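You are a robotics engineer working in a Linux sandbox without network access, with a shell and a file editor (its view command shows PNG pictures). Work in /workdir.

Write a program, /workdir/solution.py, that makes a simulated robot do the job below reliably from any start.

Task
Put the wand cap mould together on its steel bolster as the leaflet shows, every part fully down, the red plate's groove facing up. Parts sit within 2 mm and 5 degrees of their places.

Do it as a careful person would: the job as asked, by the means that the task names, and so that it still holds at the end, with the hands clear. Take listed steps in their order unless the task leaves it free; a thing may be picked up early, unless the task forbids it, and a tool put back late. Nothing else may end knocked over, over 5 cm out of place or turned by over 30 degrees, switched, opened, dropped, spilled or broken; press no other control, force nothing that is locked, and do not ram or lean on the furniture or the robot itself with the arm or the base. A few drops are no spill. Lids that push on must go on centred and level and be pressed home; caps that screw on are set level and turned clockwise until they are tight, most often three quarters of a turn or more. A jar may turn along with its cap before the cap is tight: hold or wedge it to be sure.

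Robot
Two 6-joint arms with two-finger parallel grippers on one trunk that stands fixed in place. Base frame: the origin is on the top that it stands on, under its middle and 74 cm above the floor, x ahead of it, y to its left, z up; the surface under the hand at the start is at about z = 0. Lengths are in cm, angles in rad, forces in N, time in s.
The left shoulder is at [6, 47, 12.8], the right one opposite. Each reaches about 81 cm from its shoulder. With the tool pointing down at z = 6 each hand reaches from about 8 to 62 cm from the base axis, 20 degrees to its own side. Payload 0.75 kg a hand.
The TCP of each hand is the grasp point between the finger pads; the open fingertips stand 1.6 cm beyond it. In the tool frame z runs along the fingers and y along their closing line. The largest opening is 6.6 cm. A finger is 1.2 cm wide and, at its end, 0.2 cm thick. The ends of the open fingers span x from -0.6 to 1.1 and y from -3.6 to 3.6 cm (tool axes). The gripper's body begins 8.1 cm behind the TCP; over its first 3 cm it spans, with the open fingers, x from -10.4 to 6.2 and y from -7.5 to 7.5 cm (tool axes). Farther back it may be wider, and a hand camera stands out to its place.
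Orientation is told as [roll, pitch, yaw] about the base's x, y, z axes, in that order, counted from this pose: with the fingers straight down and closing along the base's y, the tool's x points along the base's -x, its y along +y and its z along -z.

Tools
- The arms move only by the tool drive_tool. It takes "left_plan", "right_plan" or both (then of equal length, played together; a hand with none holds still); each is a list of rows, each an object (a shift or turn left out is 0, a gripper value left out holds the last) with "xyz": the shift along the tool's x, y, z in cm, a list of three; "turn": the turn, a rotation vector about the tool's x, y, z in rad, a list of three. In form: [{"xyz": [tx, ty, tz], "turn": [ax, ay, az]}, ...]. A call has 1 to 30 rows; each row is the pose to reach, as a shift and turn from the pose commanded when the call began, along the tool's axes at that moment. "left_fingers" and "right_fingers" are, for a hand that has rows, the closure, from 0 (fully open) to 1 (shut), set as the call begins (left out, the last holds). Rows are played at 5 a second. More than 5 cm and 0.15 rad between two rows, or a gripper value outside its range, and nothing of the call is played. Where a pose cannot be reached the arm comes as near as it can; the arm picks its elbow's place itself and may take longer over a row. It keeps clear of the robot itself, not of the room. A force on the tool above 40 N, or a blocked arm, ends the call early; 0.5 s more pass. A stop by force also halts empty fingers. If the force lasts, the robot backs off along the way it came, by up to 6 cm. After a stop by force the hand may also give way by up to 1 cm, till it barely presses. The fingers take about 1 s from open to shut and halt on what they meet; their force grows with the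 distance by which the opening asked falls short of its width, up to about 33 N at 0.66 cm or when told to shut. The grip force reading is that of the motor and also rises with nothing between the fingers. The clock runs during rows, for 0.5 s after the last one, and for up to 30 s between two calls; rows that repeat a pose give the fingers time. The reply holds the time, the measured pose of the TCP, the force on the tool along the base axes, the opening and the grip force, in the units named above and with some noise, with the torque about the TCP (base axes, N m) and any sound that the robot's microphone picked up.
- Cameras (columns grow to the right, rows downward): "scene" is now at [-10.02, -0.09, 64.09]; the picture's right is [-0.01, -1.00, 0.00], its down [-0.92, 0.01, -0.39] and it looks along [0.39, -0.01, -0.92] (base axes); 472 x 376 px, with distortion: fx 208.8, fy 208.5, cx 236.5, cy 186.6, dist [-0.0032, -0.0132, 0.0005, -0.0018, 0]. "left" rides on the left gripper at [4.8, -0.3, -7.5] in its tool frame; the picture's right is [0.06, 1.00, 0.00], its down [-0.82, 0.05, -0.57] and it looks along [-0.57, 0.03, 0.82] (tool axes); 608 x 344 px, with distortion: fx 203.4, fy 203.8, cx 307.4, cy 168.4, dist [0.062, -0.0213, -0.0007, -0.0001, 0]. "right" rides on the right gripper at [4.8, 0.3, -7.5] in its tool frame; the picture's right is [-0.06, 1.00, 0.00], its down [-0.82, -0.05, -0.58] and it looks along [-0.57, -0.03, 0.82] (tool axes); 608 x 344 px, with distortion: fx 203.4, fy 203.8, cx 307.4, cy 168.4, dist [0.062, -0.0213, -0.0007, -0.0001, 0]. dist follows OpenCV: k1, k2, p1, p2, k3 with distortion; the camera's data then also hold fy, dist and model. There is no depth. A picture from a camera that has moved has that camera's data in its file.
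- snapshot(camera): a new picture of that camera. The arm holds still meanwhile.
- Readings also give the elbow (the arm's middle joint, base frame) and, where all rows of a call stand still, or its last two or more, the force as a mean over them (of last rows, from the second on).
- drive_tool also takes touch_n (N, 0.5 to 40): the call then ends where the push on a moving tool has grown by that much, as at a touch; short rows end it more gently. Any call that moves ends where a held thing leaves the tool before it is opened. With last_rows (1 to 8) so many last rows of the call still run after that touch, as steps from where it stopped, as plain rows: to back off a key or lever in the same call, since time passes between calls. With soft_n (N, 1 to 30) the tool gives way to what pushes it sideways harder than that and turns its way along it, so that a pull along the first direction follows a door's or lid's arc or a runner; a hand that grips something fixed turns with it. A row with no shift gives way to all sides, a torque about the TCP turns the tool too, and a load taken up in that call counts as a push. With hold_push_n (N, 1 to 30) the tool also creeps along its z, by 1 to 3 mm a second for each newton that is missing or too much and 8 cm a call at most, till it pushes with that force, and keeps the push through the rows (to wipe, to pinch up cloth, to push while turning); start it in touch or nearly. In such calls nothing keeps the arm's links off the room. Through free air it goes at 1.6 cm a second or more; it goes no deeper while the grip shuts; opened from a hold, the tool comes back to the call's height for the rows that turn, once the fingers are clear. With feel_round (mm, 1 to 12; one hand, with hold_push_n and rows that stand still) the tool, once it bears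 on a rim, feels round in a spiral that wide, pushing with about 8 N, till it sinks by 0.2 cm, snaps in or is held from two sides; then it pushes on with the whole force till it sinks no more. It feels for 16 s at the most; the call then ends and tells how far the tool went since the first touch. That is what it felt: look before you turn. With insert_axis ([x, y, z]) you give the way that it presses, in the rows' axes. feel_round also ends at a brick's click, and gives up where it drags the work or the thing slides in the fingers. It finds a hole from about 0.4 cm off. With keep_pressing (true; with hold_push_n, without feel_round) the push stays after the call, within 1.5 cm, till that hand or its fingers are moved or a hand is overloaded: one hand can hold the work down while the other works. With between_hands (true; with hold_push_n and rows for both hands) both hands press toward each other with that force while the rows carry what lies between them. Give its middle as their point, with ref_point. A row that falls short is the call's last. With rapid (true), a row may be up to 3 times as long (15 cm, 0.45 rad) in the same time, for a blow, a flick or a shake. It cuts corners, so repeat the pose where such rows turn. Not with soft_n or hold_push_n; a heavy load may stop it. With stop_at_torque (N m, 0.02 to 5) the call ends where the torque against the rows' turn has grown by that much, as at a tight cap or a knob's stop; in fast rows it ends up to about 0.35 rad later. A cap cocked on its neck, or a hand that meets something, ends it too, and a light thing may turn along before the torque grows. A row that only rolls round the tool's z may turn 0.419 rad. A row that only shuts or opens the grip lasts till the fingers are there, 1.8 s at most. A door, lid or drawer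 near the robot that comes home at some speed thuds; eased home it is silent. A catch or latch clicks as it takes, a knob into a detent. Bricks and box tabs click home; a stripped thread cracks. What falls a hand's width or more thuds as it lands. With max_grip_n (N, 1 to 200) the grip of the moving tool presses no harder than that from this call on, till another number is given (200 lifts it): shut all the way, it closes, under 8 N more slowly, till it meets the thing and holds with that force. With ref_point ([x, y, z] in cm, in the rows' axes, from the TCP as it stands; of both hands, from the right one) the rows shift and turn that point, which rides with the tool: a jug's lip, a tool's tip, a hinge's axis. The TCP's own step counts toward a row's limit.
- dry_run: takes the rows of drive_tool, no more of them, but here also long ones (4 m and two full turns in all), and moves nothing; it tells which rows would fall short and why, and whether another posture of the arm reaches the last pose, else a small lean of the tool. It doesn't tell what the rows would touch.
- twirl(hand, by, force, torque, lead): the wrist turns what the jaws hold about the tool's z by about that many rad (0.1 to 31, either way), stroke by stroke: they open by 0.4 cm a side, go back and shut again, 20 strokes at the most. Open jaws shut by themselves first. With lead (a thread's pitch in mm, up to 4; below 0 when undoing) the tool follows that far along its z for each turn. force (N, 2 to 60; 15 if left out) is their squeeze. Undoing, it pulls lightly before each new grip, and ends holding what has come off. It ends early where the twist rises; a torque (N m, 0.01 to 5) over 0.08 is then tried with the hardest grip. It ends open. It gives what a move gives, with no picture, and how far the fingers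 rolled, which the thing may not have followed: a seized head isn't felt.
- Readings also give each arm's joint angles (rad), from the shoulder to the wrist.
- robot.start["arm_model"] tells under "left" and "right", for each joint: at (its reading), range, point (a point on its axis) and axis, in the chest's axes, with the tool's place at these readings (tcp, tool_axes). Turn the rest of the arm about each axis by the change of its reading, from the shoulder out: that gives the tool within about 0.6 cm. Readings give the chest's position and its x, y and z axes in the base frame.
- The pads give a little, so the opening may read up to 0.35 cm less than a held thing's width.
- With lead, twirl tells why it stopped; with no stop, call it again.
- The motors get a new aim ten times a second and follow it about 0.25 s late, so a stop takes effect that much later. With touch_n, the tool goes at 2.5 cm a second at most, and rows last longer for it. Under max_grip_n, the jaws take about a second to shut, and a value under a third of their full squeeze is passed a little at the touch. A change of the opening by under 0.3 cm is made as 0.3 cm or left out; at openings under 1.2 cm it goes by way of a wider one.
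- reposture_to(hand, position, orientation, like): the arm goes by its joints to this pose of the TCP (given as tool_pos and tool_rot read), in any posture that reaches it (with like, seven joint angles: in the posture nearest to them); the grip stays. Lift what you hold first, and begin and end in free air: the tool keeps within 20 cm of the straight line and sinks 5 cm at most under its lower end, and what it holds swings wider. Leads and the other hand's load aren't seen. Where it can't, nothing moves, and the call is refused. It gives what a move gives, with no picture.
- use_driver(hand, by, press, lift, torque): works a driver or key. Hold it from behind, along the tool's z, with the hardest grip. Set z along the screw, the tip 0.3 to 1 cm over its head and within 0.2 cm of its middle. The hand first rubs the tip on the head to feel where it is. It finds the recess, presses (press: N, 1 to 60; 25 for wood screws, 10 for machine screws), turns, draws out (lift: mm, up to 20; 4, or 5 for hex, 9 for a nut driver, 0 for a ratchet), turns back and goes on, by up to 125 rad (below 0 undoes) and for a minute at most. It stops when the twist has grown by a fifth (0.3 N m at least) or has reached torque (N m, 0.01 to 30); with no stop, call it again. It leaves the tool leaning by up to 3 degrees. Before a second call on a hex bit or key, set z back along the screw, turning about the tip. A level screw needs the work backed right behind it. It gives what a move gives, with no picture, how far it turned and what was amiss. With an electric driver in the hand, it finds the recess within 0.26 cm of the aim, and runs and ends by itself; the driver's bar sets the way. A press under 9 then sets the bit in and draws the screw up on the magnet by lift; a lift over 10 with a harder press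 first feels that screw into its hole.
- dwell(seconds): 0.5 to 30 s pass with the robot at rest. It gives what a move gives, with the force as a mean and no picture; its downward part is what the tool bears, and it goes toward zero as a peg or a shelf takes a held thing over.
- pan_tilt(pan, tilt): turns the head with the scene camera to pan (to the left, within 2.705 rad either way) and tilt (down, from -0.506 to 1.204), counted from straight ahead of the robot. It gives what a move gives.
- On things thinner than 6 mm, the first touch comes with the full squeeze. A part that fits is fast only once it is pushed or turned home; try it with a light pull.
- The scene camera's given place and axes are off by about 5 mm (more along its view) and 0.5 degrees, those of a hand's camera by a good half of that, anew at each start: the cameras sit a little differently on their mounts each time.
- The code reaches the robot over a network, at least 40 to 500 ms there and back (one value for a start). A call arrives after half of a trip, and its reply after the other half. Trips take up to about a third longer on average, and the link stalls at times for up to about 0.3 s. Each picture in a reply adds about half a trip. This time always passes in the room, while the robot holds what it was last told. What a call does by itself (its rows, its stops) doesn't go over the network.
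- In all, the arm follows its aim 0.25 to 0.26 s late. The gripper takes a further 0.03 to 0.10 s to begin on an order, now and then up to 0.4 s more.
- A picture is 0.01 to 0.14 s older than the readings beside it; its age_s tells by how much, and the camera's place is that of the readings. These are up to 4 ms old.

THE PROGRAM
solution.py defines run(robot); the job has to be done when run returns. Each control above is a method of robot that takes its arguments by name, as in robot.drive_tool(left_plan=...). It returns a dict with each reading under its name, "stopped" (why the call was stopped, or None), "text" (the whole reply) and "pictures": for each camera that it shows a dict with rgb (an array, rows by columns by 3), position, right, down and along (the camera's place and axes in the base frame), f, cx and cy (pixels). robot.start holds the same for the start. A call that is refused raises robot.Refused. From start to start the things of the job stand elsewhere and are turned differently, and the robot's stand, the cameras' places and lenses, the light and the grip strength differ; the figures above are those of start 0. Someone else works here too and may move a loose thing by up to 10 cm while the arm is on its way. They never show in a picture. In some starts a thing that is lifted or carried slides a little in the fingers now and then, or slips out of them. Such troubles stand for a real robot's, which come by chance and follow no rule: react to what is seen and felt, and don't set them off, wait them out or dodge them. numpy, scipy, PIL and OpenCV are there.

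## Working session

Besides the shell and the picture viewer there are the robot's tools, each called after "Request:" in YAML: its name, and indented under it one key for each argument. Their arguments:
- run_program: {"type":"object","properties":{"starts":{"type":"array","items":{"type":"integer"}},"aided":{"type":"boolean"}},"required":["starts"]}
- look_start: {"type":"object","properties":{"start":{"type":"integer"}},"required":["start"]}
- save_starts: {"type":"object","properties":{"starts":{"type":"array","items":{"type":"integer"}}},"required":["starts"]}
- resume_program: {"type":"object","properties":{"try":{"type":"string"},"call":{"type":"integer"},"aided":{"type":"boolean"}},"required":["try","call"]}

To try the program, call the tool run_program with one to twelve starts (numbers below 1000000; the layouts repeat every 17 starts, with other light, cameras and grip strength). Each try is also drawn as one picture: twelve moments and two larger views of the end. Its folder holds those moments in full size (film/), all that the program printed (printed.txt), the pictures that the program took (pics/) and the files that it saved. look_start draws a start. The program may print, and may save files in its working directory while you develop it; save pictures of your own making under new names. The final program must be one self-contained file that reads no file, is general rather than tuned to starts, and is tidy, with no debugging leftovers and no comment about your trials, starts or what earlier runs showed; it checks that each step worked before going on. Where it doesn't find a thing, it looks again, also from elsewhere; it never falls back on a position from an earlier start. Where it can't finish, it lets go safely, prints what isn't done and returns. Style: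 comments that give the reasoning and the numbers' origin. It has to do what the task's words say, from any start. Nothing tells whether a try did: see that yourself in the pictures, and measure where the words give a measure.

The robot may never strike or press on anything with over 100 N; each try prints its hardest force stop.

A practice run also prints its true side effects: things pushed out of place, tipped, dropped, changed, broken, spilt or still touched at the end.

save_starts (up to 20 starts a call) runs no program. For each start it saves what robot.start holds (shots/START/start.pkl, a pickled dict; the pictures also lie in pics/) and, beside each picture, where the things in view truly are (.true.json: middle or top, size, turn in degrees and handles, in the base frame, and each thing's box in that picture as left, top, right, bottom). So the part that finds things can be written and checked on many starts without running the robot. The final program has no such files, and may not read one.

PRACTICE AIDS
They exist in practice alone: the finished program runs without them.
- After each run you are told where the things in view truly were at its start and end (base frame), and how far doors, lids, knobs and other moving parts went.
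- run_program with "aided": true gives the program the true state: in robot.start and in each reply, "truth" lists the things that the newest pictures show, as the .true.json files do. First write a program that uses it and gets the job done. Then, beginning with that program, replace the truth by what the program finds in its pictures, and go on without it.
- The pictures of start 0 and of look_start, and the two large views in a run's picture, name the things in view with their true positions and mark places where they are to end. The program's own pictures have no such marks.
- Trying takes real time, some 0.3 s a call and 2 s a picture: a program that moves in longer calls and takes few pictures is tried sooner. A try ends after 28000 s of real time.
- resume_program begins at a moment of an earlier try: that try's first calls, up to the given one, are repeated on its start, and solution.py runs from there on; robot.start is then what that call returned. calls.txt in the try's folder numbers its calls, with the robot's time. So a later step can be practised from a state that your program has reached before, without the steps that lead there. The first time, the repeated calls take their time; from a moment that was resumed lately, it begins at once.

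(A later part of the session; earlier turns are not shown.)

Request:
run_program:
  starts: [112,114,116,117,118,119,120,121,122,123,124,125]

```text
start 112: the program ran to its end; ended at 1668 s after 904 calls; force stops 0; side effects: none; picture: runs/042_start112/film.png
truly, at the start (base frame, cm): mould bolster middle [32.8, 3.7, 1.2], turned -89.0 degrees; gold stripper plate middle [34.8, 36.0, 2.1], turned 0.0 degrees; silver cavity plate middle [34.8, 19.0, 2.7], turned 0.0 degrees; red runner plate middle [34.8, 44.5, 2.1], turned 0.0 degrees; blue top plate middle [34.8, 27.5, 2.3], turned 0.0 degrees; core pin middle [25.5, 4.8, 2.3], turned 3.0 degrees; core pin middle [41.3, -5.2, 2.3], turned -159.0 degrees; core pin middle [24.9, -26.0, 2.3], turned -173.0 degrees; core pin middle [12.0, -32.7, 2.3], turned -116.0 degrees; guide pillar middle [36.8, -14.5, 4.1], turned -90.0 degrees; guide bush middle [36.8, -24.9, 1.7], turned -90.0 degrees; guide pillar middle [36.8, -19.7, 4.1], turned -90.0 degrees; guide bush middle [13.0, -7.7, 1.1], turned 99.0 degrees; sprue bush middle [13.1, -24.4, 1.4], turned -9.0 degrees; locating ring middle [29.7, -18.9, 2.0], turned -111.0 degrees; core rack middle [33.8, -25.3, 0.7], turned -90.0 degrees
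truly, at the end (base frame, cm): mould bolster middle [32.8, 3.7, 1.2], turned -89.0 degrees; gold stripper plate middle [32.9, 3.7, 2.9], turned 91.0 degrees; silver cavity plate middle [32.9, 3.8, 4.5], turned 91.0 degrees; red runner plate middle [33.0, 3.7, 6.1], turned 91.0 degrees; blue top plate middle [32.9, 3.8, 7.3], turned 91.0 degrees; guide pillar middle [32.8, 10.6, 4.3], turned -167.0 degrees; guide pillar middle [33.0, -3.0, 4.3], turned 16.0 degrees; sprue bush middle [32.9, 3.8, 8.1], turned -135.0 degrees; locating ring middle [32.9, 3.8, 8.6], turned -93.0 degrees; blue hose plug middle [47.1, 50.2, 0.7], turned 180.0 degrees; black hose plug middle [47.1, -45.7, 0.7], turned 0.0 degrees; plate board middle [34.8, 31.7, 0.8], turned -90.0 degrees; blue hose plug middle [51.5, 50.2, 0.7], turned -180.0 degrees; black hose plug middle [51.5, -45.7, 0.7], turned 0.0 degrees; blue air hose middle [49.3, 39.1, 0.4]; core rack middle [33.8, -25.3, 0.7], turned -90.0 degrees
The mould is assembled.

start 114: the program ran to its end; ended at 1606 s after 896 calls; force stops 0; side effects: none; picture: runs/042_start114/film.png
truly, at the start (base frame, cm): mould bolster middle [29.9, -3.2, 1.2], turned -90.0 degrees; gold stripper plate middle [34.8, 31.0, 2.1], turned 0.0 degrees; silver cavity plate middle [21.8, 14.1, 2.0], turned 7.0 degrees; red runner plate middle [34.8, 39.5, 2.1], turned 0.0 degrees; blue top plate middle [34.8, 22.5, 2.3], turned 0.0 degrees; core pin middle [44.7, -45.3, 0.9], turned 93.0 degrees; core pin middle [16.6, 0.4, 2.3], turned 28.0 degrees; core pin middle [16.0, -28.2, 2.3], turned 50.0 degrees; core pin middle [22.8, -29.0, 2.3], turned -117.0 degrees; guide pillar middle [36.8, -19.5, 4.1], turned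 -90.0 degrees; guide bush middle [36.8, -29.9, 1.7], turned -90.0 degrees; guide pillar middle [36.8, -24.7, 4.1], turned -90.0 degrees; guide bush middle [41.9, -10.8, 1.1], turned 3.0 degrees; sprue bush middle [16.7, -34.0, 1.4], turned 52.0 degrees; locating ring middle [33.0, -47.4, 0.6], turned 176.0 degrees; plate board middle [34.8, 26.7, 0.8], turned -90.0 degrees
truly, at the end (base frame, cm): mould bolster middle [29.9, -3.2, 1.2], turned -90.0 degrees; gold stripper plate middle [29.9, -3.2, 2.9], turned 90.0 degrees; silver cavity plate middle [29.9, -3.2, 4.5], turned 90.0 degrees; red runner plate middle [29.9, -3.2, 6.1], turned 90.0 degrees; blue top plate middle [29.9, -3.3, 7.3], turned 90.0 degrees; guide pillar middle [30.0, -10.0, 4.3], turned -73.0 degrees; sprue bush middle [29.8, -3.3, 8.1], turned -36.0 degrees; locating ring middle [29.8, -3.3, 8.6], turned -88.0 degrees; blue hose plug middle [47.1, 45.2, 0.7], turned 180.0 degrees; black hose plug middle [47.2, -50.7, 0.7], turned 0.0 degrees; core rack middle [33.8, -30.3, 0.7], turned -90.0 degrees; blue hose plug middle [51.5, 45.2, 0.7], turned -180.0 degrees; black hose plug middle [51.5, -50.7, 0.7], turned 0.0 degrees; plate board middle [34.8, 26.7, 0.8], turned -90.0 degrees; black air hose middle [49.3, -39.5, 0.4]; blue hose plug middle [55.6, 45.2, 0.7], turned 180.0 degrees
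locating ring: the locating ring is not where it was
The mould is assembled.

start 116: the program ran to its end; ended at 1850 s after 1007 calls; force stops 0; side effects: none; picture: runs/042_start116/film.png
truly, at the start (base frame, cm): mould bolster middle [30.5, 2.5, 1.2], turned -88.0 degrees; gold stripper plate middle [33.4, 36.1, 2.1], turned 0.0 degrees; silver cavity plate middle [33.5, 19.1, 2.7], turned 0.0 degrees; red runner plate middle [33.4, 44.6, 2.1], turned 0.0 degrees; blue top plate middle [33.5, 27.6, 2.3], turned 0.0 degrees; core pin middle [13.8, -1.5, 2.3], turned -139.0 degrees; core pin middle [22.6, -5.7, 2.3], turned 144.0 degrees; core pin middle [21.2, -22.8, 2.3], turned 101.0 degrees; core pin middle [22.2, -29.8, 2.3], turned -4.0 degrees; guide pillar middle [36.8, -14.5, 4.1], turned -90.0 degrees; guide bush middle [36.8, -24.9, 1.7], turned -90.0 degrees; guide pillar middle [36.8, -19.7, 4.1], turned -90.0 degrees; guide bush middle [46.1, -21.2, 1.1], turned -84.0 degrees; sprue bush middle [14.9, -30.2, 1.4], turned 41.0 degrees; locating ring middle [45.7, -34.0, 1.0], turned -106.0 degrees; mould leaflet middle [56.7, 5.2, 13.3], turned -86.0 degrees
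truly, at the end (base frame, cm): mould bolster middle [30.5, 2.5, 1.2], turned -88.0 degrees; gold stripper plate middle [30.4, 2.5, 2.9], turned 92.0 degrees; silver cavity plate middle [30.4, 2.5, 4.5], turned 92.0 degrees; red runner plate middle [30.4, 2.6, 6.1], turned 92.0 degrees; blue top plate middle [30.4, 2.6, 7.3], turned 92.0 degrees; guide pillar middle [30.2, 9.3, 4.3], turned 78.0 degrees; guide pillar middle [30.7, -4.2, 4.3], turned -157.0 degrees; sprue bush middle [30.5, 2.6, 8.1], turned -109.0 degrees; locating ring middle [30.5, 2.6, 8.6], turned -63.0 degrees; blue hose plug middle [47.1, 50.2, 0.7], turned 180.0 degrees; black hose plug middle [47.1, -45.7, 0.7], turned 0.0 degrees; plate board middle [33.4, 31.8, 0.8], turned -90.0 degrees; blue hose plug middle [51.5, 50.2, 0.7], turned -180.0 degrees; black hose plug middle [51.5, -45.7, 0.7], turned 0.0 degrees; blue air hose middle [49.3, 39.1, 0.4]; blue hose plug middle [55.6, 50.2, 0.7], turned 180.0 degrees
guide pillar: the right arm was stopped: stopped in row 10 (right hand): the held thing left the tool; the commanded pose is now the measured one
locating ring: the right arm was stopped: stopped in row 13 (right hand): the held thing left the tool; the commanded pose is now the measured one
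locating ring: the locating ring is not where it was
The mould is assembled.

start 117: the program ran to its end; ended at 1646 s after 902 calls; force stops 0; side effects: none; picture: runs/042_start117/film.png
truly, at the start (base frame, cm): mould bolster middle [29.1, 3.7, 1.2], turned -92.0 degrees; gold stripper plate middle [34.8, 36.0, 2.1], turned 0.0 degrees; silver cavity plate middle [41.3, 10.2, 2.0], turned 94.0 degrees; red runner plate middle [34.8, 44.5, 2.1], turned 0.0 degrees; blue top plate middle [34.8, 27.5, 2.3], turned 0.0 degrees; core pin middle [35.9, -44.0, 2.3], turned -177.0 degrees; core pin middle [44.1, -5.5, 2.3], turned 115.0 degrees; core pin middle [23.4, -31.6, 2.3], turned -162.0 degrees; core pin middle [15.6, -36.7, 2.3], turned -69.0 degrees; guide pillar middle [36.8, -14.5, 4.1], turned -90.0 degrees; guide bush middle [36.8, -24.9, 1.7], turned -90.0 degrees; guide pillar middle [36.8, -19.7, 4.1], turned -90.0 degrees; guide bush middle [36.5, -5.6, 1.1], turned 93.0 degrees; sprue bush middle [13.0, -30.4, 1.4], turned 130.0 degrees; locating ring middle [35.2, -37.7, 2.0], turned -166.0 degrees; plate board middle [34.8, 31.7, 0.8], turned -90.0 degrees
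truly, at the end (base frame, cm): mould bolster middle [29.1, 3.7, 1.2], turned -92.0 degrees; gold stripper plate middle [29.0, 3.7, 2.9], turned 88.0 degrees; silver cavity plate middle [29.1, 3.7, 4.5], turned 88.0 degrees; red runner plate middle [29.0, 3.8, 6.1], turned 88.0 degrees; blue top plate middle [29.0, 3.8, 7.3], turned 89.0 degrees; guide pillar middle [29.2, 10.5, 4.3], turned 80.0 degrees; guide pillar middle [28.8, -3.1, 4.3], turned -152.0 degrees; sprue bush middle [28.9, 3.8, 8.1], turned 31.0 degrees; locating ring middle [29.0, 3.8, 8.6], turned -151.0 degrees; blue hose plug middle [47.1, 50.2, 0.7], turned 180.0 degrees; black hose plug middle [47.1, -45.7, 0.7], turned 0.0 degrees; plate board middle [34.8, 31.7, 0.8], turned -90.0 degrees; blue hose plug middle [51.5, 50.2, 0.7], turned -180.0 degrees; black hose plug middle [51.5, -45.7, 0.7], turned 0.0 degrees; blue air hose middle [49.3, 39.1, 0.4]; blue hose plug middle [55.6, 50.2, 0.7], turned 180.0 degrees
sprue bush: the right arm was stopped: stopped in row 13 (right hand): the held thing left the tool; the commanded pose is now the measured one
The mould is assembled.

start 118: the program ran to its end; ended at 1462 s after 879 calls; force stops 0; side effects: none; picture: runs/042_start118/film.png
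truly, at the start (base frame, cm): mould bolster middle [31.8, 2.3, 1.2], turned -90.0 degrees; gold stripper plate middle [34.8, 36.0, 2.1], turned 0.0 degrees; silver cavity plate middle [42.0, 1.8, 1.1], turned -85.0 degrees; red runner plate middle [34.8, 44.5, 2.1], turned 0.0 degrees; blue top plate middle [34.8, 27.5, 2.3], turned 0.0 degrees; core pin middle [27.4, -45.8, 0.9], turned 179.0 degrees; core pin middle [23.8, 11.0, 2.3], turned 60.0 degrees; core pin middle [22.9, -22.0, 2.3], turned 148.0 degrees; core pin middle [16.6, -21.0, 2.3], turned -15.0 degrees; guide pillar middle [36.8, -14.5, 4.1], turned -90.0 degrees; guide bush middle [36.8, -24.9, 1.7], turned -90.0 degrees; guide pillar middle [36.8, -19.7, 4.1], turned -90.0 degrees; guide bush middle [44.1, -41.0, 1.1], turned 23.0 degrees; sprue bush middle [11.9, -26.7, 1.4], turned -100.0 degrees; locating ring middle [43.6, -24.8, 0.6], turned -93.0 degrees; core rack middle [33.8, -25.3, 0.7], turned -90.0 degrees
truly, at the end (base frame, cm): mould bolster middle [31.8, 2.3, 1.2], turned -90.0 degrees; gold stripper plate middle [31.8, 2.3, 2.9], turned 90.0 degrees; silver cavity plate middle [31.8, 2.2, 4.5], turned -90.0 degrees; red runner plate middle [31.8, 2.2, 6.1], turned 90.0 degrees; blue top plate middle [31.7, 2.3, 7.3], turned 90.0 degrees; guide pillar middle [31.8, 9.1, 4.3], turned 180.0 degrees; guide pillar middle [31.8, -4.5, 4.3], turned -135.0 degrees; sprue bush middle [31.7, 2.3, 8.1], turned 124.0 degrees; locating ring middle [31.8, 2.3, 8.6], turned 161.0 degrees; black hose plug middle [47.1, -45.7, 0.7], turned 0.0 degrees; blue hose plug middle [47.1, 50.2, 0.7], turned 180.0 degrees; plate board middle [34.8, 31.7, 0.8], turned -90.0 degrees; black hose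 plug middle [51.5, -45.7, 0.7], turned 0.0 degrees; blue hose plug middle [51.5, 50.2, 0.7], turned -180.0 degrees; core rack middle [33.8, -25.3, 0.7], turned -90.0 degrees; blue air hose middle [49.3, 39.0, 0.4]
sprue bush: the sprue bush is not where it was
The mould is assembled.

start 119: the program ran to its end; ended at 1415 s after 812 calls; force stops 0; side effects: none; picture: runs/042_start119/film.png
truly, at the start (base frame, cm): mould bolster middle [32.4, 2.8, 1.2], turned -89.0 degrees; gold stripper plate middle [34.8, 36.0, 2.1], turned 0.0 degrees; silver cavity plate middle [22.6, -4.7, 1.1], turned -97.0 degrees; red runner plate middle [34.8, 44.5, 2.1], turned 0.0 degrees; blue top plate middle [34.8, 27.5, 2.3], turned 0.0 degrees; core pin middle [15.6, -8.9, 2.3], turned -10.0 degrees; core pin middle [43.0, -14.4, 2.3], turned 23.0 degrees; core pin middle [8.6, -27.7, 2.3], turned -112.0 degrees; core pin middle [18.3, -22.5, 2.3], turned -127.0 degrees; guide pillar middle [36.8, -14.5, 4.1], turned -90.0 degrees; guide bush middle [36.8, -24.9, 1.7], turned -90.0 degrees; guide pillar middle [36.8, -19.7, 4.1], turned -90.0 degrees; guide bush middle [41.8, 3.5, 1.1], turned 3.0 degrees; sprue bush middle [24.1, -36.6, 1.4], turned -138.0 degrees; locating ring middle [37.7, -45.0, 0.6], turned -167.0 degrees; plate board middle [34.8, 31.7, 0.8], turned -90.0 degrees
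truly, at the end (base frame, cm): mould bolster middle [32.4, 2.9, 1.2], turned -89.0 degrees; gold stripper plate middle [32.4, 2.9, 2.9], turned 91.0 degrees; silver cavity plate middle [32.4, 2.9, 4.5], turned -89.0 degrees; red runner plate middle [32.5, 2.9, 6.1], turned 91.0 degrees; blue top plate middle [32.5, 2.9, 7.3], turned 91.0 degrees; guide pillar middle [32.6, -3.9, 4.3], turned 17.0 degrees; sprue bush middle [32.4, 2.9, 8.1], turned 99.0 degrees; locating ring middle [32.4, 2.9, 8.6], turned -62.0 degrees; blue hose plug middle [47.1, 50.2, 0.7], turned 180.0 degrees; black hose plug middle [47.1, -45.7, 0.7], turned 0.0 degrees; plate board middle [34.8, 31.7, 0.8], turned -90.0 degrees; blue hose plug middle [51.5, 50.2, 0.7], turned -180.0 degrees; black hose plug middle [51.5, -45.7, 0.7], turned 0.0 degrees; blue air hose middle [49.3, 39.0, 0.4]; core rack middle [33.8, -25.3, 0.7], turned -90.0 degrees; blue hose plug middle [55.6, 50.2, 0.7], turned 180.0 degrees
The mould is assembled.

start 120: the program ran to its end; ended at 1546 s after 826 calls; force stops 0; side effects: none; picture: runs/042_start120/film.png
truly, at the start (base frame, cm): mould bolster middle [29.3, 2.8, 1.2], turned -78.0 degrees; gold stripper plate middle [34.3, 36.2, 2.1], turned -1.0 degrees; silver cavity plate middle [34.0, 19.2, 2.7], turned -1.0 degrees; red runner plate middle [34.5, 44.7, 2.1], turned -1.0 degrees; blue top plate middle [34.2, 27.7, 2.3], turned -1.0 degrees; core pin middle [32.6, -47.4, 2.3], turned 16.0 degrees; core pin middle [40.8, 4.4, 2.3], turned 48.0 degrees; core pin middle [15.5, -34.2, 2.3], turned -44.0 degrees; core pin middle [21.1, -34.4, 2.3], turned -180.0 degrees; guide pillar middle [35.2, -13.1, 4.1],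 turned -89.0 degrees; guide bush middle [35.4, -23.5, 1.7], turned -89.0 degrees; guide pillar middle [35.3, -18.3, 4.1], turned -89.0 degrees; guide bush middle [42.7, -34.8, 1.1], turned -5.0 degrees; sprue bush middle [10.8, -23.9, 1.4], turned -153.0 degrees; locating ring middle [41.7, -16.1, 0.6], turned -59.0 degrees; core rack middle [32.4, -23.9, 0.7], turned -89.0 degrees
truly, at the end (base frame, cm): mould bolster middle [29.3, 2.8, 1.2], turned -78.0 degrees; gold stripper plate middle [29.3, 2.8, 2.9], turned 102.0 degrees; silver cavity plate middle [29.3, 2.8, 4.5], turned 102.0 degrees; red runner plate middle [29.2, 2.7, 6.1], turned 102.0 degrees; blue top plate middle [29.2, 2.7, 7.3], turned 102.0 degrees; guide pillar middle [27.9, 9.4, 4.3], turned 76.0 degrees; guide pillar middle [30.7, -3.9, 4.3], turned -168.0 degrees; sprue bush middle [29.2, 2.7, 8.1], turned 144.0 degrees; locating ring middle [29.2, 2.8, 8.6], turned 36.0 degrees; blue hose plug middle [47.1, 50.2, 0.7], turned 180.0 degrees; plate board middle [34.2, 31.9, 0.8], turned -91.0 degrees; black hose plug middle [47.1, -45.7, 0.7], turned 0.0 degrees; blue hose plug middle [51.5, 50.2, 0.7], turned -180.0 degrees; black hose plug middle [51.5, -45.7, 0.7], turned 0.0 degrees; blue air hose middle [49.3, 39.1, 0.4]; blue hose plug middle [55.6, 50.2, 0.7], turned 180.0 degrees
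The mould is assembled.

start 121: the program ran to its end; ended at 1553 s after 832 calls; force stops 0; side effects: none; picture: runs/042_start121/film.png
truly, at the start (base frame, cm): mould bolster middle [29.2, 1.1, 1.2], turned -87.0 degrees; gold stripper plate middle [33.3, 36.1, 2.1], turned -5.0 degrees; silver cavity plate middle [31.9, 19.2, 2.7], turned -5.0 degrees; red runner plate middle [34.0, 44.6, 2.1], turned -5.0 degrees; blue top plate middle [32.6, 27.7, 2.3], turned -5.0 degrees; core pin middle [23.8, -44.2, 2.3], turned -151.0 degrees; core pin middle [43.0, -25.9, 2.3], turned 47.0 degrees; core pin middle [21.9, -24.0, 2.3], turned 101.0 degrees; core pin middle [13.9, -23.3, 2.3], turned -28.0 degrees; guide pillar middle [36.8, -14.5, 4.1], turned -90.0 degrees; guide bush middle [36.8, -24.9, 1.7], turned -90.0 degrees; guide pillar middle [36.8, -19.7, 4.1], turned -90.0 degrees; guide bush middle [39.8, 0.8, 1.1], turned -119.0 degrees; sprue bush middle [24.4, -35.6, 1.4], turned -176.0 degrees; locating ring middle [42.8, -35.0, 0.6], turned -81.0 degrees; core rack middle [33.8, -25.3, 0.7], turned -90.0 degrees
truly, at the end (base frame, cm): mould bolster middle [29.3, 1.1, 1.2], turned -87.0 degrees; gold stripper plate middle [29.3, 1.1, 2.9], turned 93.0 degrees; silver cavity plate middle [29.3, 1.1, 4.5], turned 93.0 degrees; red runner plate middle [29.3, 1.1, 6.1], turned 93.0 degrees; blue top plate middle [29.2, 1.1, 7.3], turned 93.0 degrees; guide pillar middle [28.9, 7.9, 4.3], turned 93.0 degrees; guide pillar middle [29.6, -5.7, 4.3], turned -117.0 degrees; sprue bush middle [29.2, 1.1, 8.1], turned 72.0 degrees; locating ring middle [29.2, 1.2, 8.6], turned -32.0 degrees; blue hose plug middle [47.1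, 50.2, 0.7], turned 180.0 degrees; plate board middle [33.0, 31.9, 0.8], turned -95.0 degrees; black hose plug middle [47.1, -45.7, 0.7], turned 0.0 degrees; blue hose plug middle [51.5, 50.2, 0.7], turned -180.0 degrees; blue air hose middle [49.3, 39.0, 0.4]; black hose plug middle [51.5, -45.7, 0.7], turned 0.0 degrees; blue hose plug middle [55.6, 50.2, 0.7], turned 180.0 degrees
The mould is assembled.

start 122: the program ran to its end; ended at 1762 s after 1000 calls; force stops 0; side effects: none; picture: runs/042_start122/film.png
truly, at the start (base frame, cm): mould bolster middle [31.1, 2.5, 1.2], turned -114.0 degrees; gold stripper plate middle [33.9, 36.1, 2.1], turned -3.0 degrees; silver cavity plate middle [33.0, 19.2, 2.7], turned -3.0 degrees; red runner plate middle [34.3, 44.6, 2.1], turned -3.0 degrees; blue top plate middle [33.4, 27.6, 2.3], turned -3.0 degrees; core pin middle [44.2, -38.1, 2.3], turned 23.0 degrees; core pin middle [54.2, -22.8, 2.3], turned 13.0 degrees; core pin middle [16.8, -33.6, 2.3], turned -94.0 degrees; core pin middle [21.4, -23.5, 2.3], turned -18.0 degrees; guide pillar middle [36.8, -14.5, 4.1], turned -90.0 degrees; guide bush middle [36.8, -24.9, 1.7], turned -90.0 degrees; guide pillar middle [36.8, -19.7, 4.1], turned -90.0 degrees; guide bush middle [44.6, -23.4, 1.1], turned 92.0 degrees; sprue bush middle [11.0, -28.6, 1.4], turned 8.0 degrees; locating ring middle [38.6, -45.9, 0.6], turned 119.0 degrees; core rack middle [33.8, -25.3, 0.7], turned -90.0 degrees
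truly, at the end (base frame, cm): mould bolster middle [31.1, 2.5, 1.2], turned -114.0 degrees; gold stripper plate middle [31.1, 2.5, 2.9], turned 66.0 degrees; silver cavity plate middle [31.1, 2.4, 4.5], turned 66.0 degrees; red runner plate middle [31.0, 2.4, 6.1], turned 66.0 degrees; blue top plate middle [31.0, 2.4, 7.3], turned 66.0 degrees; guide pillar middle [33.8, 8.6, 4.3], turned 38.0 degrees; guide pillar middle [28.3, -3.8, 4.3], turned -144.0 degrees; sprue bush middle [31.0, 2.4, 8.1], turned 63.0 degrees; locating ring middle [31.1, 2.4, 8.6], turned -111.0 degrees; blue hose plug middle [47.1, 50.2, 0.7], turned 180.0 degrees; black hose plug middle [47.1, -45.7, 0.7], turned 0.0 degrees; plate board middle [33.6, 31.9, 0.8], turned -93.0 degrees; blue hose plug middle [51.5, 50.2, 0.7], turned -180.0 degrees; black hose plug middle [51.5, -45.7, 0.7], turned 0.0 degrees; blue air hose middle [49.3, 39.1, 0.4]; core rack middle [33.8, -25.3, 0.7], turned -90.0 degrees
core pin: the right arm was stopped: stopped in row 10 (right hand): the held thing left the tool; the commanded pose is now the measured one
sprue bush: the right arm was stopped: stopped in row 6 (right hand): the held thing left the tool; the commanded pose is now the measured one
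The mould is assembled.

start 123: the program ran to its end; ended at 1571 s after 894 calls; force stops 0; side effects: none; picture: runs/042_start123/film.png
truly, at the start (base frame, cm): mould bolster middle [26.8, -2.7, 1.2], turned -90.0 degrees; gold stripper plate middle [29.8, 31.0, 2.1], turned 0.0 degrees; silver cavity plate middle [15.3, -11.3, 1.1], turned -100.0 degrees; red runner plate middle [29.8, 39.5, 2.1], turned 0.0 degrees; blue top plate middle [29.8, 22.5, 2.3], turned 0.0 degrees; core pin middle [37.1, 0.0, 2.3], turned 38.0 degrees; core pin middle [22.0, -14.8, 2.3], turned 50.0 degrees; core pin middle [20.4, -27.7, 2.3], turned -35.0 degrees; core pin middle [5.9, -30.3, 2.3], turned -51.0 degrees; guide pillar middle [31.8, -19.5, 4.1], turned -90.0 degrees; guide bush middle [31.8, -29.9, 1.7], turned -90.0 degrees; guide pillar middle [31.8, -24.7, 4.1], turned -90.0 degrees; guide bush middle [39.8, -30.0, 1.1], turned -44.0 degrees; sprue bush middle [13.6, -30.3, 1.4], turned -178.0 degrees; locating ring middle [21.5, -48.1, 0.6], turned -41.0 degrees; mould leaflet middle [54.9, 0.2, 13.3], turned -82.0 degrees
truly, at the end (base frame, cm): mould bolster middle [26.8, -2.7, 1.2], turned -90.0 degrees; gold stripper plate middle [26.9, -2.7, 2.9], turned 90.0 degrees; silver cavity plate middle [26.9, -2.6, 4.5], turned 90.0 degrees; red runner plate middle [26.9, -2.6, 6.1], turned 90.0 degrees; blue top plate middle [26.8, -2.7, 7.3], turned 90.0 degrees; guide pillar middle [26.8, -9.5, 4.3], turned -71.0 degrees; sprue bush middle [26.8, -2.7, 8.1], turned 89.0 degrees; locating ring middle [26.8, -2.7, 8.6], turned -30.0 degrees; black hose plug middle [42.1, -50.7, 0.7], turned 0.0 degrees; blue hose plug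 middle [42.1, 45.2, 0.7], turned 180.0 degrees; black hose plug middle [46.5, -50.7, 0.7], turned 0.0 degrees; blue hose plug middle [46.5, 45.2, 0.7], turned -180.0 degrees; core rack middle [28.8, -30.3, 0.7], turned -90.0 degrees; black air hose middle [44.3, -39.5, 0.4]; black hose plug middle [50.6, -50.7, 0.7], turned 0.0 degrees; blue hose plug middle [50.6, 45.2, 0.7], turned 180.0 degrees
guide bush: the right arm was stopped: stopped in row 9 (right hand): the held thing left the tool; the commanded pose is now the measured one
locating ring: the right arm was stopped: stopped in row 10 (right hand): the held thing left the tool; the commanded pose is now the measured one
locating ring: the locating ring is not where it was
The mould is assembled.

start 124: the program ran to its end; ended at 1712 s after 851 calls; force stops 0; side effects: none; picture: runs/042_start124/film.png
truly, at the start (base frame, cm): mould bolster middle [29.6, 1.7, 1.2], turned -81.0 degrees; gold stripper plate middle [34.8, 36.0, 2.1], turned 0.0 degrees; silver cavity plate middle [34.8, 19.0, 2.7], turned 0.0 degrees; red runner plate middle [34.8, 44.5, 2.1], turned 0.0 degrees; blue top plate middle [34.8, 27.5, 2.3], turned 0.0 degrees; core pin middle [27.3, -43.9, 2.3], turned 105.0 degrees; core pin middle [41.8, -25.2, 2.3], turned 163.0 degrees; core pin middle [18.4, -21.8, 2.3], turned -147.0 degrees; core pin middle [13.6, -25.0, 2.3], turned -39.0 degrees; guide pillar middle [36.8, -14.5, 4.1], turned -90.0 degrees; guide bush middle [36.8, -24.9, 1.7], turned -90.0 degrees; guide pillar middle [36.8, -19.7, 4.1], turned -90.0 degrees; guide bush middle [42.9, -9.7, 1.1], turned 170.0 degrees; sprue bush middle [14.2, -36.4, 1.4], turned -165.0 degrees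; locating ring middle [42.4, -16.4, 1.3], turned 1.0 degrees; plate board middle [34.8, 31.7, 0.8], turned -90.0 degrees
truly, at the end (base frame, cm): mould bolster middle [29.6, 1.7, 1.2], turned -82.0 degrees; gold stripper plate middle [29.6, 1.7, 2.9], turned 98.0 degrees; silver cavity plate middle [29.6, 1.7, 4.5], turned 98.0 degrees; red runner plate middle [29.6, 1.7, 6.1], turned 98.0 degrees; blue top plate middle [29.6, 1.7, 7.3], turned 98.0 degrees; guide pillar middle [28.6, 8.4, 4.3], turned -157.0 degrees; guide pillar middle [30.6, -5.0, 4.3], turned -126.0 degrees; sprue bush middle [29.6, 1.7, 8.1], turned 81.0 degrees; locating ring middle [29.6, 1.8, 8.6], turned 69.0 degrees; blue hose plug middle [47.1, 50.2, 0.7], turned 180.0 degrees; black hose plug middle [47.1, -45.7, 0.7], turned 0.0 degrees; plate board middle [34.8, 31.7, 0.8], turned -90.0 degrees; blue hose plug middle [51.5, 50.2, 0.7], turned -180.0 degrees; black hose plug middle [51.5, -45.7, 0.7], turned 0.0 degrees; blue air hose middle [49.3, 39.1, 0.4]; blue hose plug middle [55.6, 50.2, 0.7], turned 180.0 degrees
The mould is assembled.

start 125: the program ran to its end; ended at 1535 s after 900 calls; force stops 0; side effects: none; picture: runs/042_start125/film.png
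truly, at the start (base frame, cm): mould bolster middle [31.8, 2.5, 1.2], turned -72.0 degrees; gold stripper plate middle [34.8, 35.9, 2.1], turned 0.0 degrees; silver cavity plate middle [34.8, 18.9, 2.7], turned 0.0 degrees; red runner plate middle [34.8, 44.4, 2.1], turned 0.0 degrees; blue top plate middle [34.8, 27.4, 2.3], turned 0.0 degrees; core pin middle [42.5, -8.1, 2.3], turned -170.0 degrees; core pin middle [41.6, -42.9, 2.3], turned 121.0 degrees; core pin middle [15.9, -22.3, 2.3], turned -127.0 degrees; core pin middle [15.9, -32.7, 2.3], turned -112.0 degrees; guide pillar middle [36.8, -14.5, 4.1], turned -90.0 degrees; guide bush middle [36.8, -24.9, 1.7], turned -90.0 degrees; guide pillar middle [36.8, -19.7, 4.1], turned -90.0 degrees; guide bush middle [16.0, -2.3, 1.1], turned -93.0 degrees; sprue bush middle [21.8, -22.1, 1.4], turned 19.0 degrees; locating ring middle [45.9, -31.4, 1.0], turned 108.0 degrees; core rack middle [33.8, -25.3, 0.7], turned -90.0 degrees
truly, at the end (base frame, cm): mould bolster middle [31.9, 2.5, 1.2], turned -72.0 degrees; gold stripper plate middle [31.9, 2.6, 2.9], turned 108.0 degrees; silver cavity plate middle [32.0, 2.6, 4.5], turned 108.0 degrees; red runner plate middle [31.9, 2.6, 6.1], turned 108.0 degrees; blue top plate middle [31.9, 2.6, 7.3], turned 108.0 degrees; guide pillar middle [34.1, -3.9, 4.3], turned 32.0 degrees; sprue bush middle [31.9, 2.6, 8.1], turned 82.0 degrees; locating ring middle [31.8, 2.6, 8.6], turned 154.0 degrees; black hose plug middle [47.1, -45.7, 0.7], turned 0.0 degrees; blue hose plug middle [47.1, 50.2, 0.7], turned 180.0 degrees; plate board middle [34.8, 31.7, 0.8], turned -90.0 degrees; black hose plug middle [51.5, -45.7, 0.7], turned 0.0 degrees; blue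 hose plug middle [51.5, 50.2, 0.7], turned -180.0 degrees; core rack middle [33.8, -25.3, 0.7], turned -90.0 degrees; blue air hose middle [49.3, 39.0, 0.4]; black hose plug middle [55.6, -45.7, 0.7], turned 0.0 degrees
gold plate: the left arm was stopped: stopped in row 2 (left hand): the held thing left the tool; the commanded pose is now the measured one
sprue bush: the right arm was stopped: stopped in row 11 (right hand): the held thing left the tool; the commanded pose is now the measured one
The mould is assembled.
```

```bash
cd /workdir; cmp solution.py /tmp/solution_040.py && echo same; wc -l solution.py; python -m py_compile solution.py && echo compiles; grep -nE "open\(|pickle|truth|np\.load|imwrite|imread|note\(" solution.py | head; ls; ls -d */042* 2>/dev/null | head -30
```

```text
same
2213 solution.py
compiles
__pycache__
dev
pics
runs
shots
solution.py
src
start0
view
runs/042_start112
runs/042_start114
runs/042_start116
runs/042_start117
runs/042_start118
runs/042_start119
runs/042_start120
runs/042_start121
runs/042_start122
runs/042_start123
runs/042_start124
runs/042_start125
```

```bash
cd /workdir; grep -nEi "#.*(start [0-9]|trial|tried|earlier run|run [0-9]|practice|debug|todo)" solution.py | head -20; sed -n 1,80p solution.py
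```

```text
"""Assembles the wand cap mould on its bolster, in the order of the leaflet.

The arms' own readings are off by up to 1 cm and 6 degrees, while the parts fit within half a
millimetre.  So the program measures with the cameras: it fits the known shapes of the things to
the edges in its pictures, learns each arm's errors from these fits, and before every insertion
finds both the held part and its seat in one picture.  Lengths are in cm, angles in rad.
"""
import itertools
import math
from functools import cache, cached_property, partial

import cv2
import numpy as np
from scipy.spatial import ConvexHull
from scipy.spatial.transform import Rotation

DEG = math.pi / 180


class Trouble(Exception):
    """A step did not work out; the caller looks again and decides how to go on."""


class NoWay(Trouble):
    """No clear way was found for an arm, which therefore has not moved."""


# ----------------------------------------------------------------------------------------------
# Rigid motions, as 4 x 4 matrices
# ----------------------------------------------------------------------------------------------

def frame(rotation, position=(0, 0, 0)):
    T = np.eye(4)
    T[:3, :3], T[:3, 3] = rotation, position
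    return T


def shift(x=0.0, y=0.0, z=0.0):
    return frame(np.eye(3), (x, y, z))


def turn(axis, angle):
    i, j = {'x': (1, 2), 'y': (2, 0), 'z': (0, 1)}[axis]
    T = np.eye(4)
    T[i, i] = T[j, j] = math.cos(angle)
    T[j, i], T[i, j] = math.sin(angle), -math.sin(angle)
    return T


def lying_at(x, y, z, yaw):
    return shift(x, y, z) @ turn('z', yaw)


def inverse(T):
    return frame(T[:3, :3].T, -T[:3, :3].T @ T[:3, 3])


def moved(T, points):
    return np.asarray(points) @ T[:3, :3].T + T[:3, 3]


def motion(step):
    """The motion of a 6-vector: a shift, then a rotation vector."""
    return frame(cv2.Rodrigues(np.array(step[3:], float))[0], step[:3])


def step_of(T):
    return np.r_[T[:3, 3], Rotation.from_matrix(T[:3, :3]).as_rotvec()]


def yaw_of(T):
    return math.atan2(T[1, 0], T[0, 0])


def tilt_of(T):
    return math.acos(np.clip(T[2, 2], -1, 1))


def length(v):
    return float(np.linalg.norm(v))
```

```bash
cd /workdir; ls runs/042_start117 runs/042_start117/film; for s in 112 114 116 117 118 119 120 121 122 123 124 125; do echo "== $s"; tail -n 6 runs/042_start$s/printed.txt; done
```

```text
runs/042_start117:
calls.txt
film
film.png
pics
printed.txt
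solution.py

runs/042_start117/film:
00_0s.png
01_63s.png
02_117s.png
03_222s.png
04_334s.png
05_504s.png
06_696s.png
07_829s.png
08_998s.png
09_1207s.png
10_1402s.png
11_1646s.png
== 112
The mould is assembled.
== 114
locating ring: the locating ring is not where it was
The mould is assembled.
== 116
guide pillar: the right arm was stopped: stopped in row 10 (right hand): the held thing left the tool; the commanded pose is now the measured one
locating ring: the right arm was stopped: stopped in row 13 (right hand): the held thing left the tool; the commanded pose is now the measured one
locating ring: the locating ring is not where it was
The mould is assembled.
== 117
sprue bush: the right arm was stopped: stopped in row 13 (right hand): the held thing left the tool; the commanded pose is now the measured one
The mould is assembled.
== 118
sprue bush: the sprue bush is not where it was
The mould is assembled.
== 119
The mould is assembled.
== 120
The mould is assembled.
== 121
The mould is assembled.
== 122
core pin: the right arm was stopped: stopped in row 10 (right hand): the held thing left the tool; the commanded pose is now the measured one
sprue bush: the right arm was stopped: stopped in row 6 (right hand): the held thing left the tool; the commanded pose is now the measured one
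The mould is assembled.
== 123
guide bush: the right arm was stopped: stopped in row 9 (right hand): the held thing left the tool; the commanded pose is now the measured one
locating ring: the right arm was stopped: stopped in row 10 (right hand): the held thing left the tool; the commanded pose is now the measured one
locating ring: the locating ring is not where it was
The mould is assembled.
== 124
The mould is assembled.
== 125
gold plate: the left arm was stopped: stopped in row 2 (left hand): the held thing left the tool; the commanded pose is now the measured one
sprue bush: the right arm was stopped: stopped in row 11 (right hand): the held thing left the tool; the commanded pose is now the measured one
The mould is assembled.
```

View /workdir/runs/042_start117/film.png

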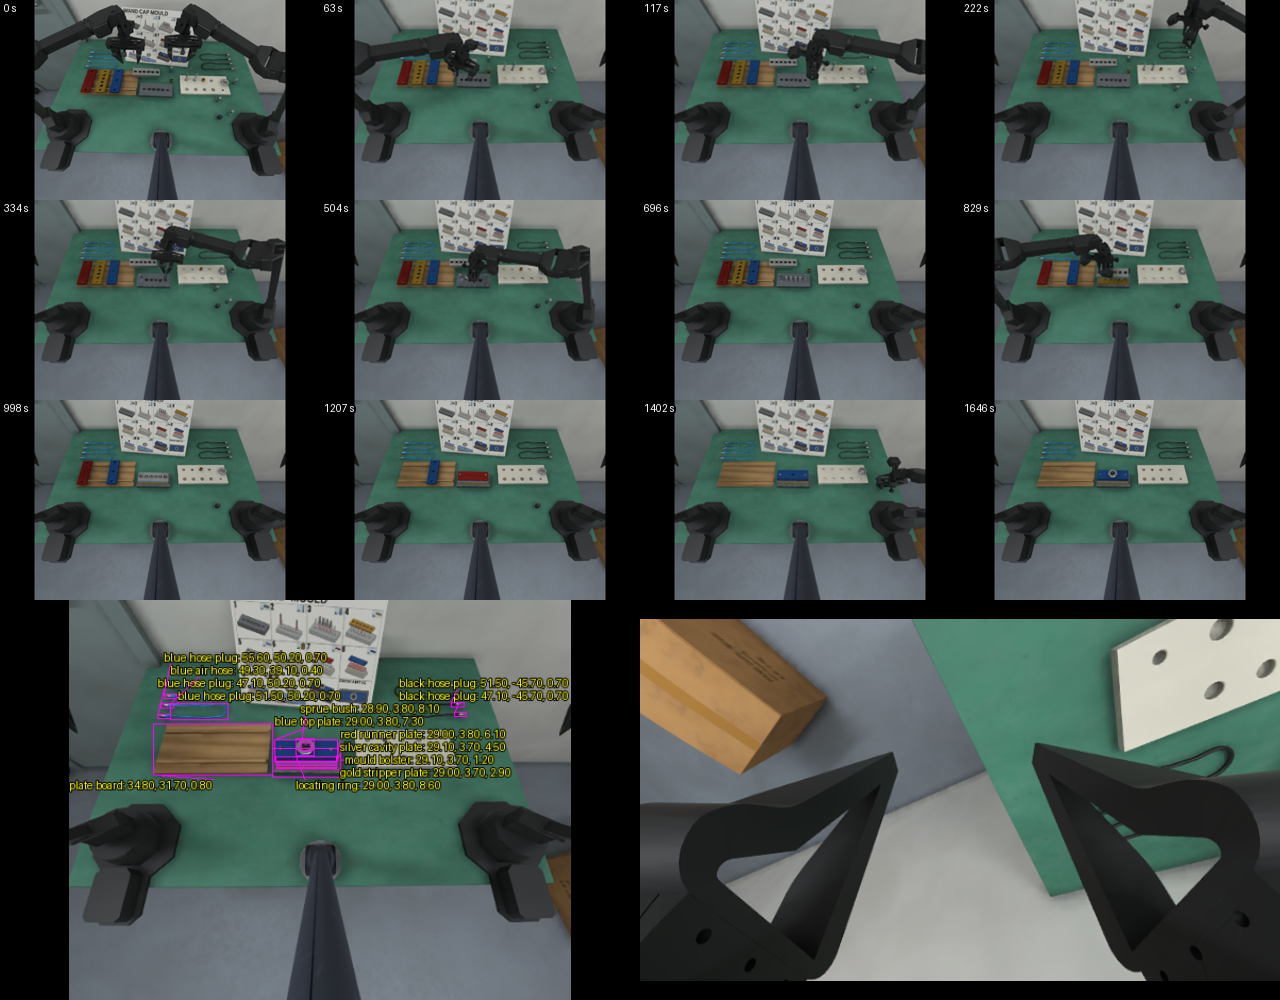

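View /workdir/runs/042_start125/film.png

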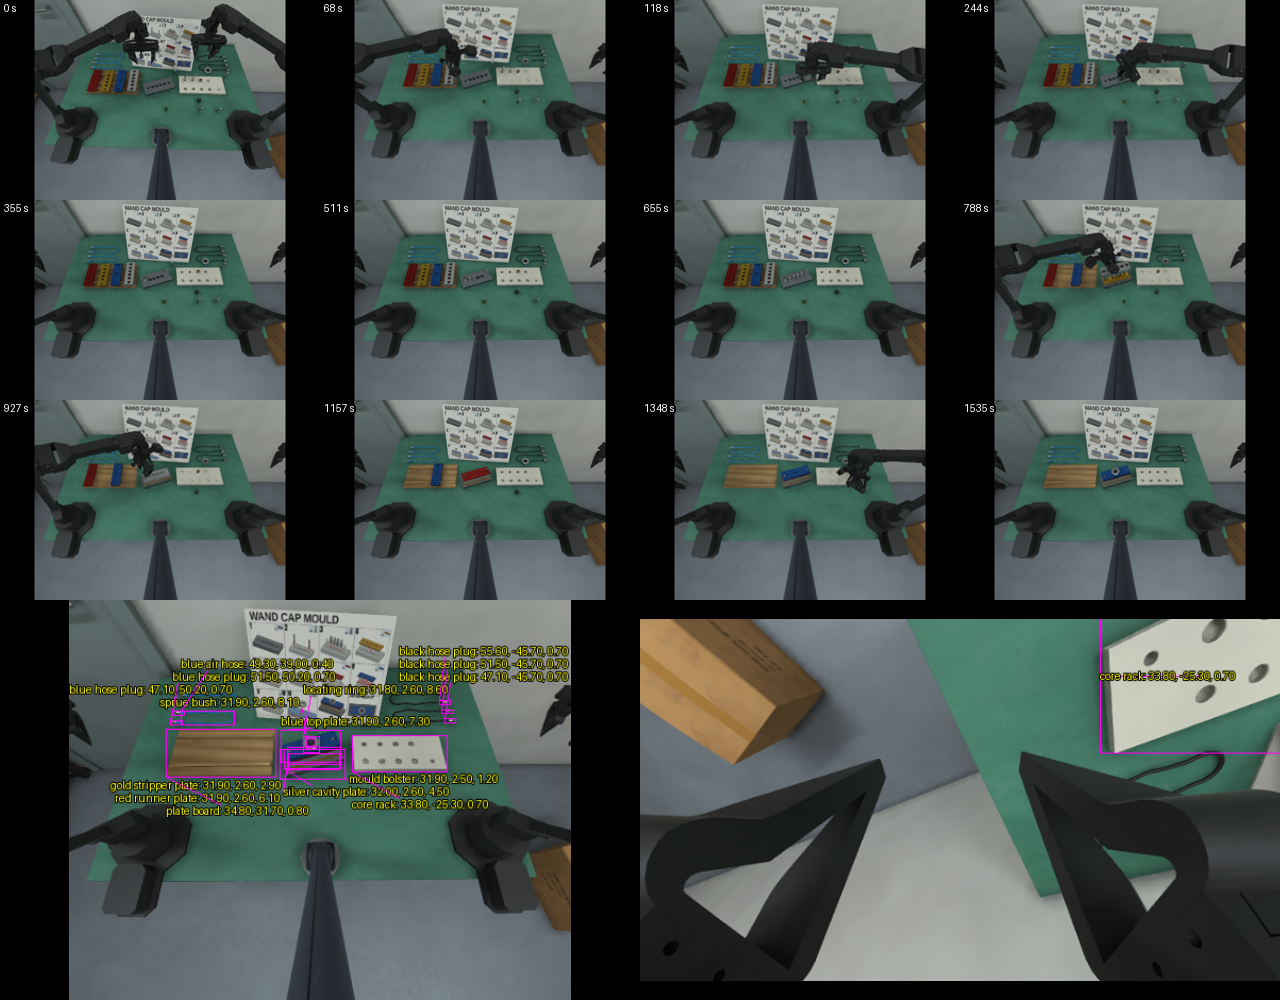

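```bash
cd /workdir; ls runs/042_start125/pics | wc -l; ls runs/042_start125/pics | tail -12; cat runs/042_start125/pics/$(ls runs/042_start125/pics | grep json | tail -1); grep -n -i "groove" solution.py
```

```text
282
916_right.json
916_right.png
929_right.json
929_right.png
936_right.json
936_right.png
940_right.json
940_right.png
944_right.json
944_right.png
949_right.json
949_right.png
{"position": [35.56, -5.61, 25.16], "right": [0.8514, -0.5245, 0.0059], "down": [-0.5238, -0.8496, 0.0617], "along": [-0.0272, -0.0557, -0.9981], "f": 203.4, "cx": 307.4, "cy": 168.4, "fy": 203.8, "dist": [0.062, -0.0213, -0.0007, -0.0001, 0], "model": "radial", "age_s": 0.031}1641:def shows_groove(view, pose):
1835:        if shape is RED and not shows_groove(view, thing.pose):
1836:            raise Trouble('the red plate shows no groove on top')
```

```bash
cd /workdir; cat > dev/groove_sheet.py <<'E'
import glob, json, cv2, numpy as np, sys
tiles=[]
for d in sorted(glob.glob('runs/%s_start*' % sys.argv[1])):
    best=None
    # last hand picture with a large red area: the red plate on the mould, before the blue one covers it
    cands=[]
    for p in sorted(glob.glob(d+'/pics/*_left.png')+glob.glob(d+'/pics/*_right.png'), key=lambda s:int(s.split('/')[-1].split('_')[0])):
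        im=cv2.imread(p); b,g,r=[im[...,i].astype(int) for i in range(3)]
        m=(r>1.8*g)&(r>1.8*b)&(r>50)
        blue=(b>1.8*r)&(b>50)
        cands.append((p,m.sum(),blue.sum(),m,im))
    c=[x for x in cands if x[1]>4000 and x[2]<x[1]]
    p,_,_,m,im=c[-1]
    ys,xs=np.nonzero(m); cx,cy=int(np.median(xs)),int(np.median(ys))
    x0=int(np.clip(cx-150,0,608-300)); y0=int(np.clip(cy-110,0,344-220))
    t=cv2.resize(im[y0:y0+220,x0:x0+300],None,fx=1.4,fy=1.4,interpolation=cv2.INTER_CUBIC)
    t=np.clip(t*1.4,0,255).astype(np.uint8)
    cv2.putText(t,d.split('_')[-1]+' '+p.split('/')[-1],(4,16),0,0.5,(0,255,255),1)
    tiles.append(t)
while len(tiles)%3: tiles.append(np.zeros_like(tiles[0]))
cv2.imwrite('view/groove_sheet.png',np.vstack([np.hstack(tiles[i:i+3]) for i in range(0,len(tiles),3)]))
E
python dev/groove_sheet.py 042
```

```text
(no output)
```

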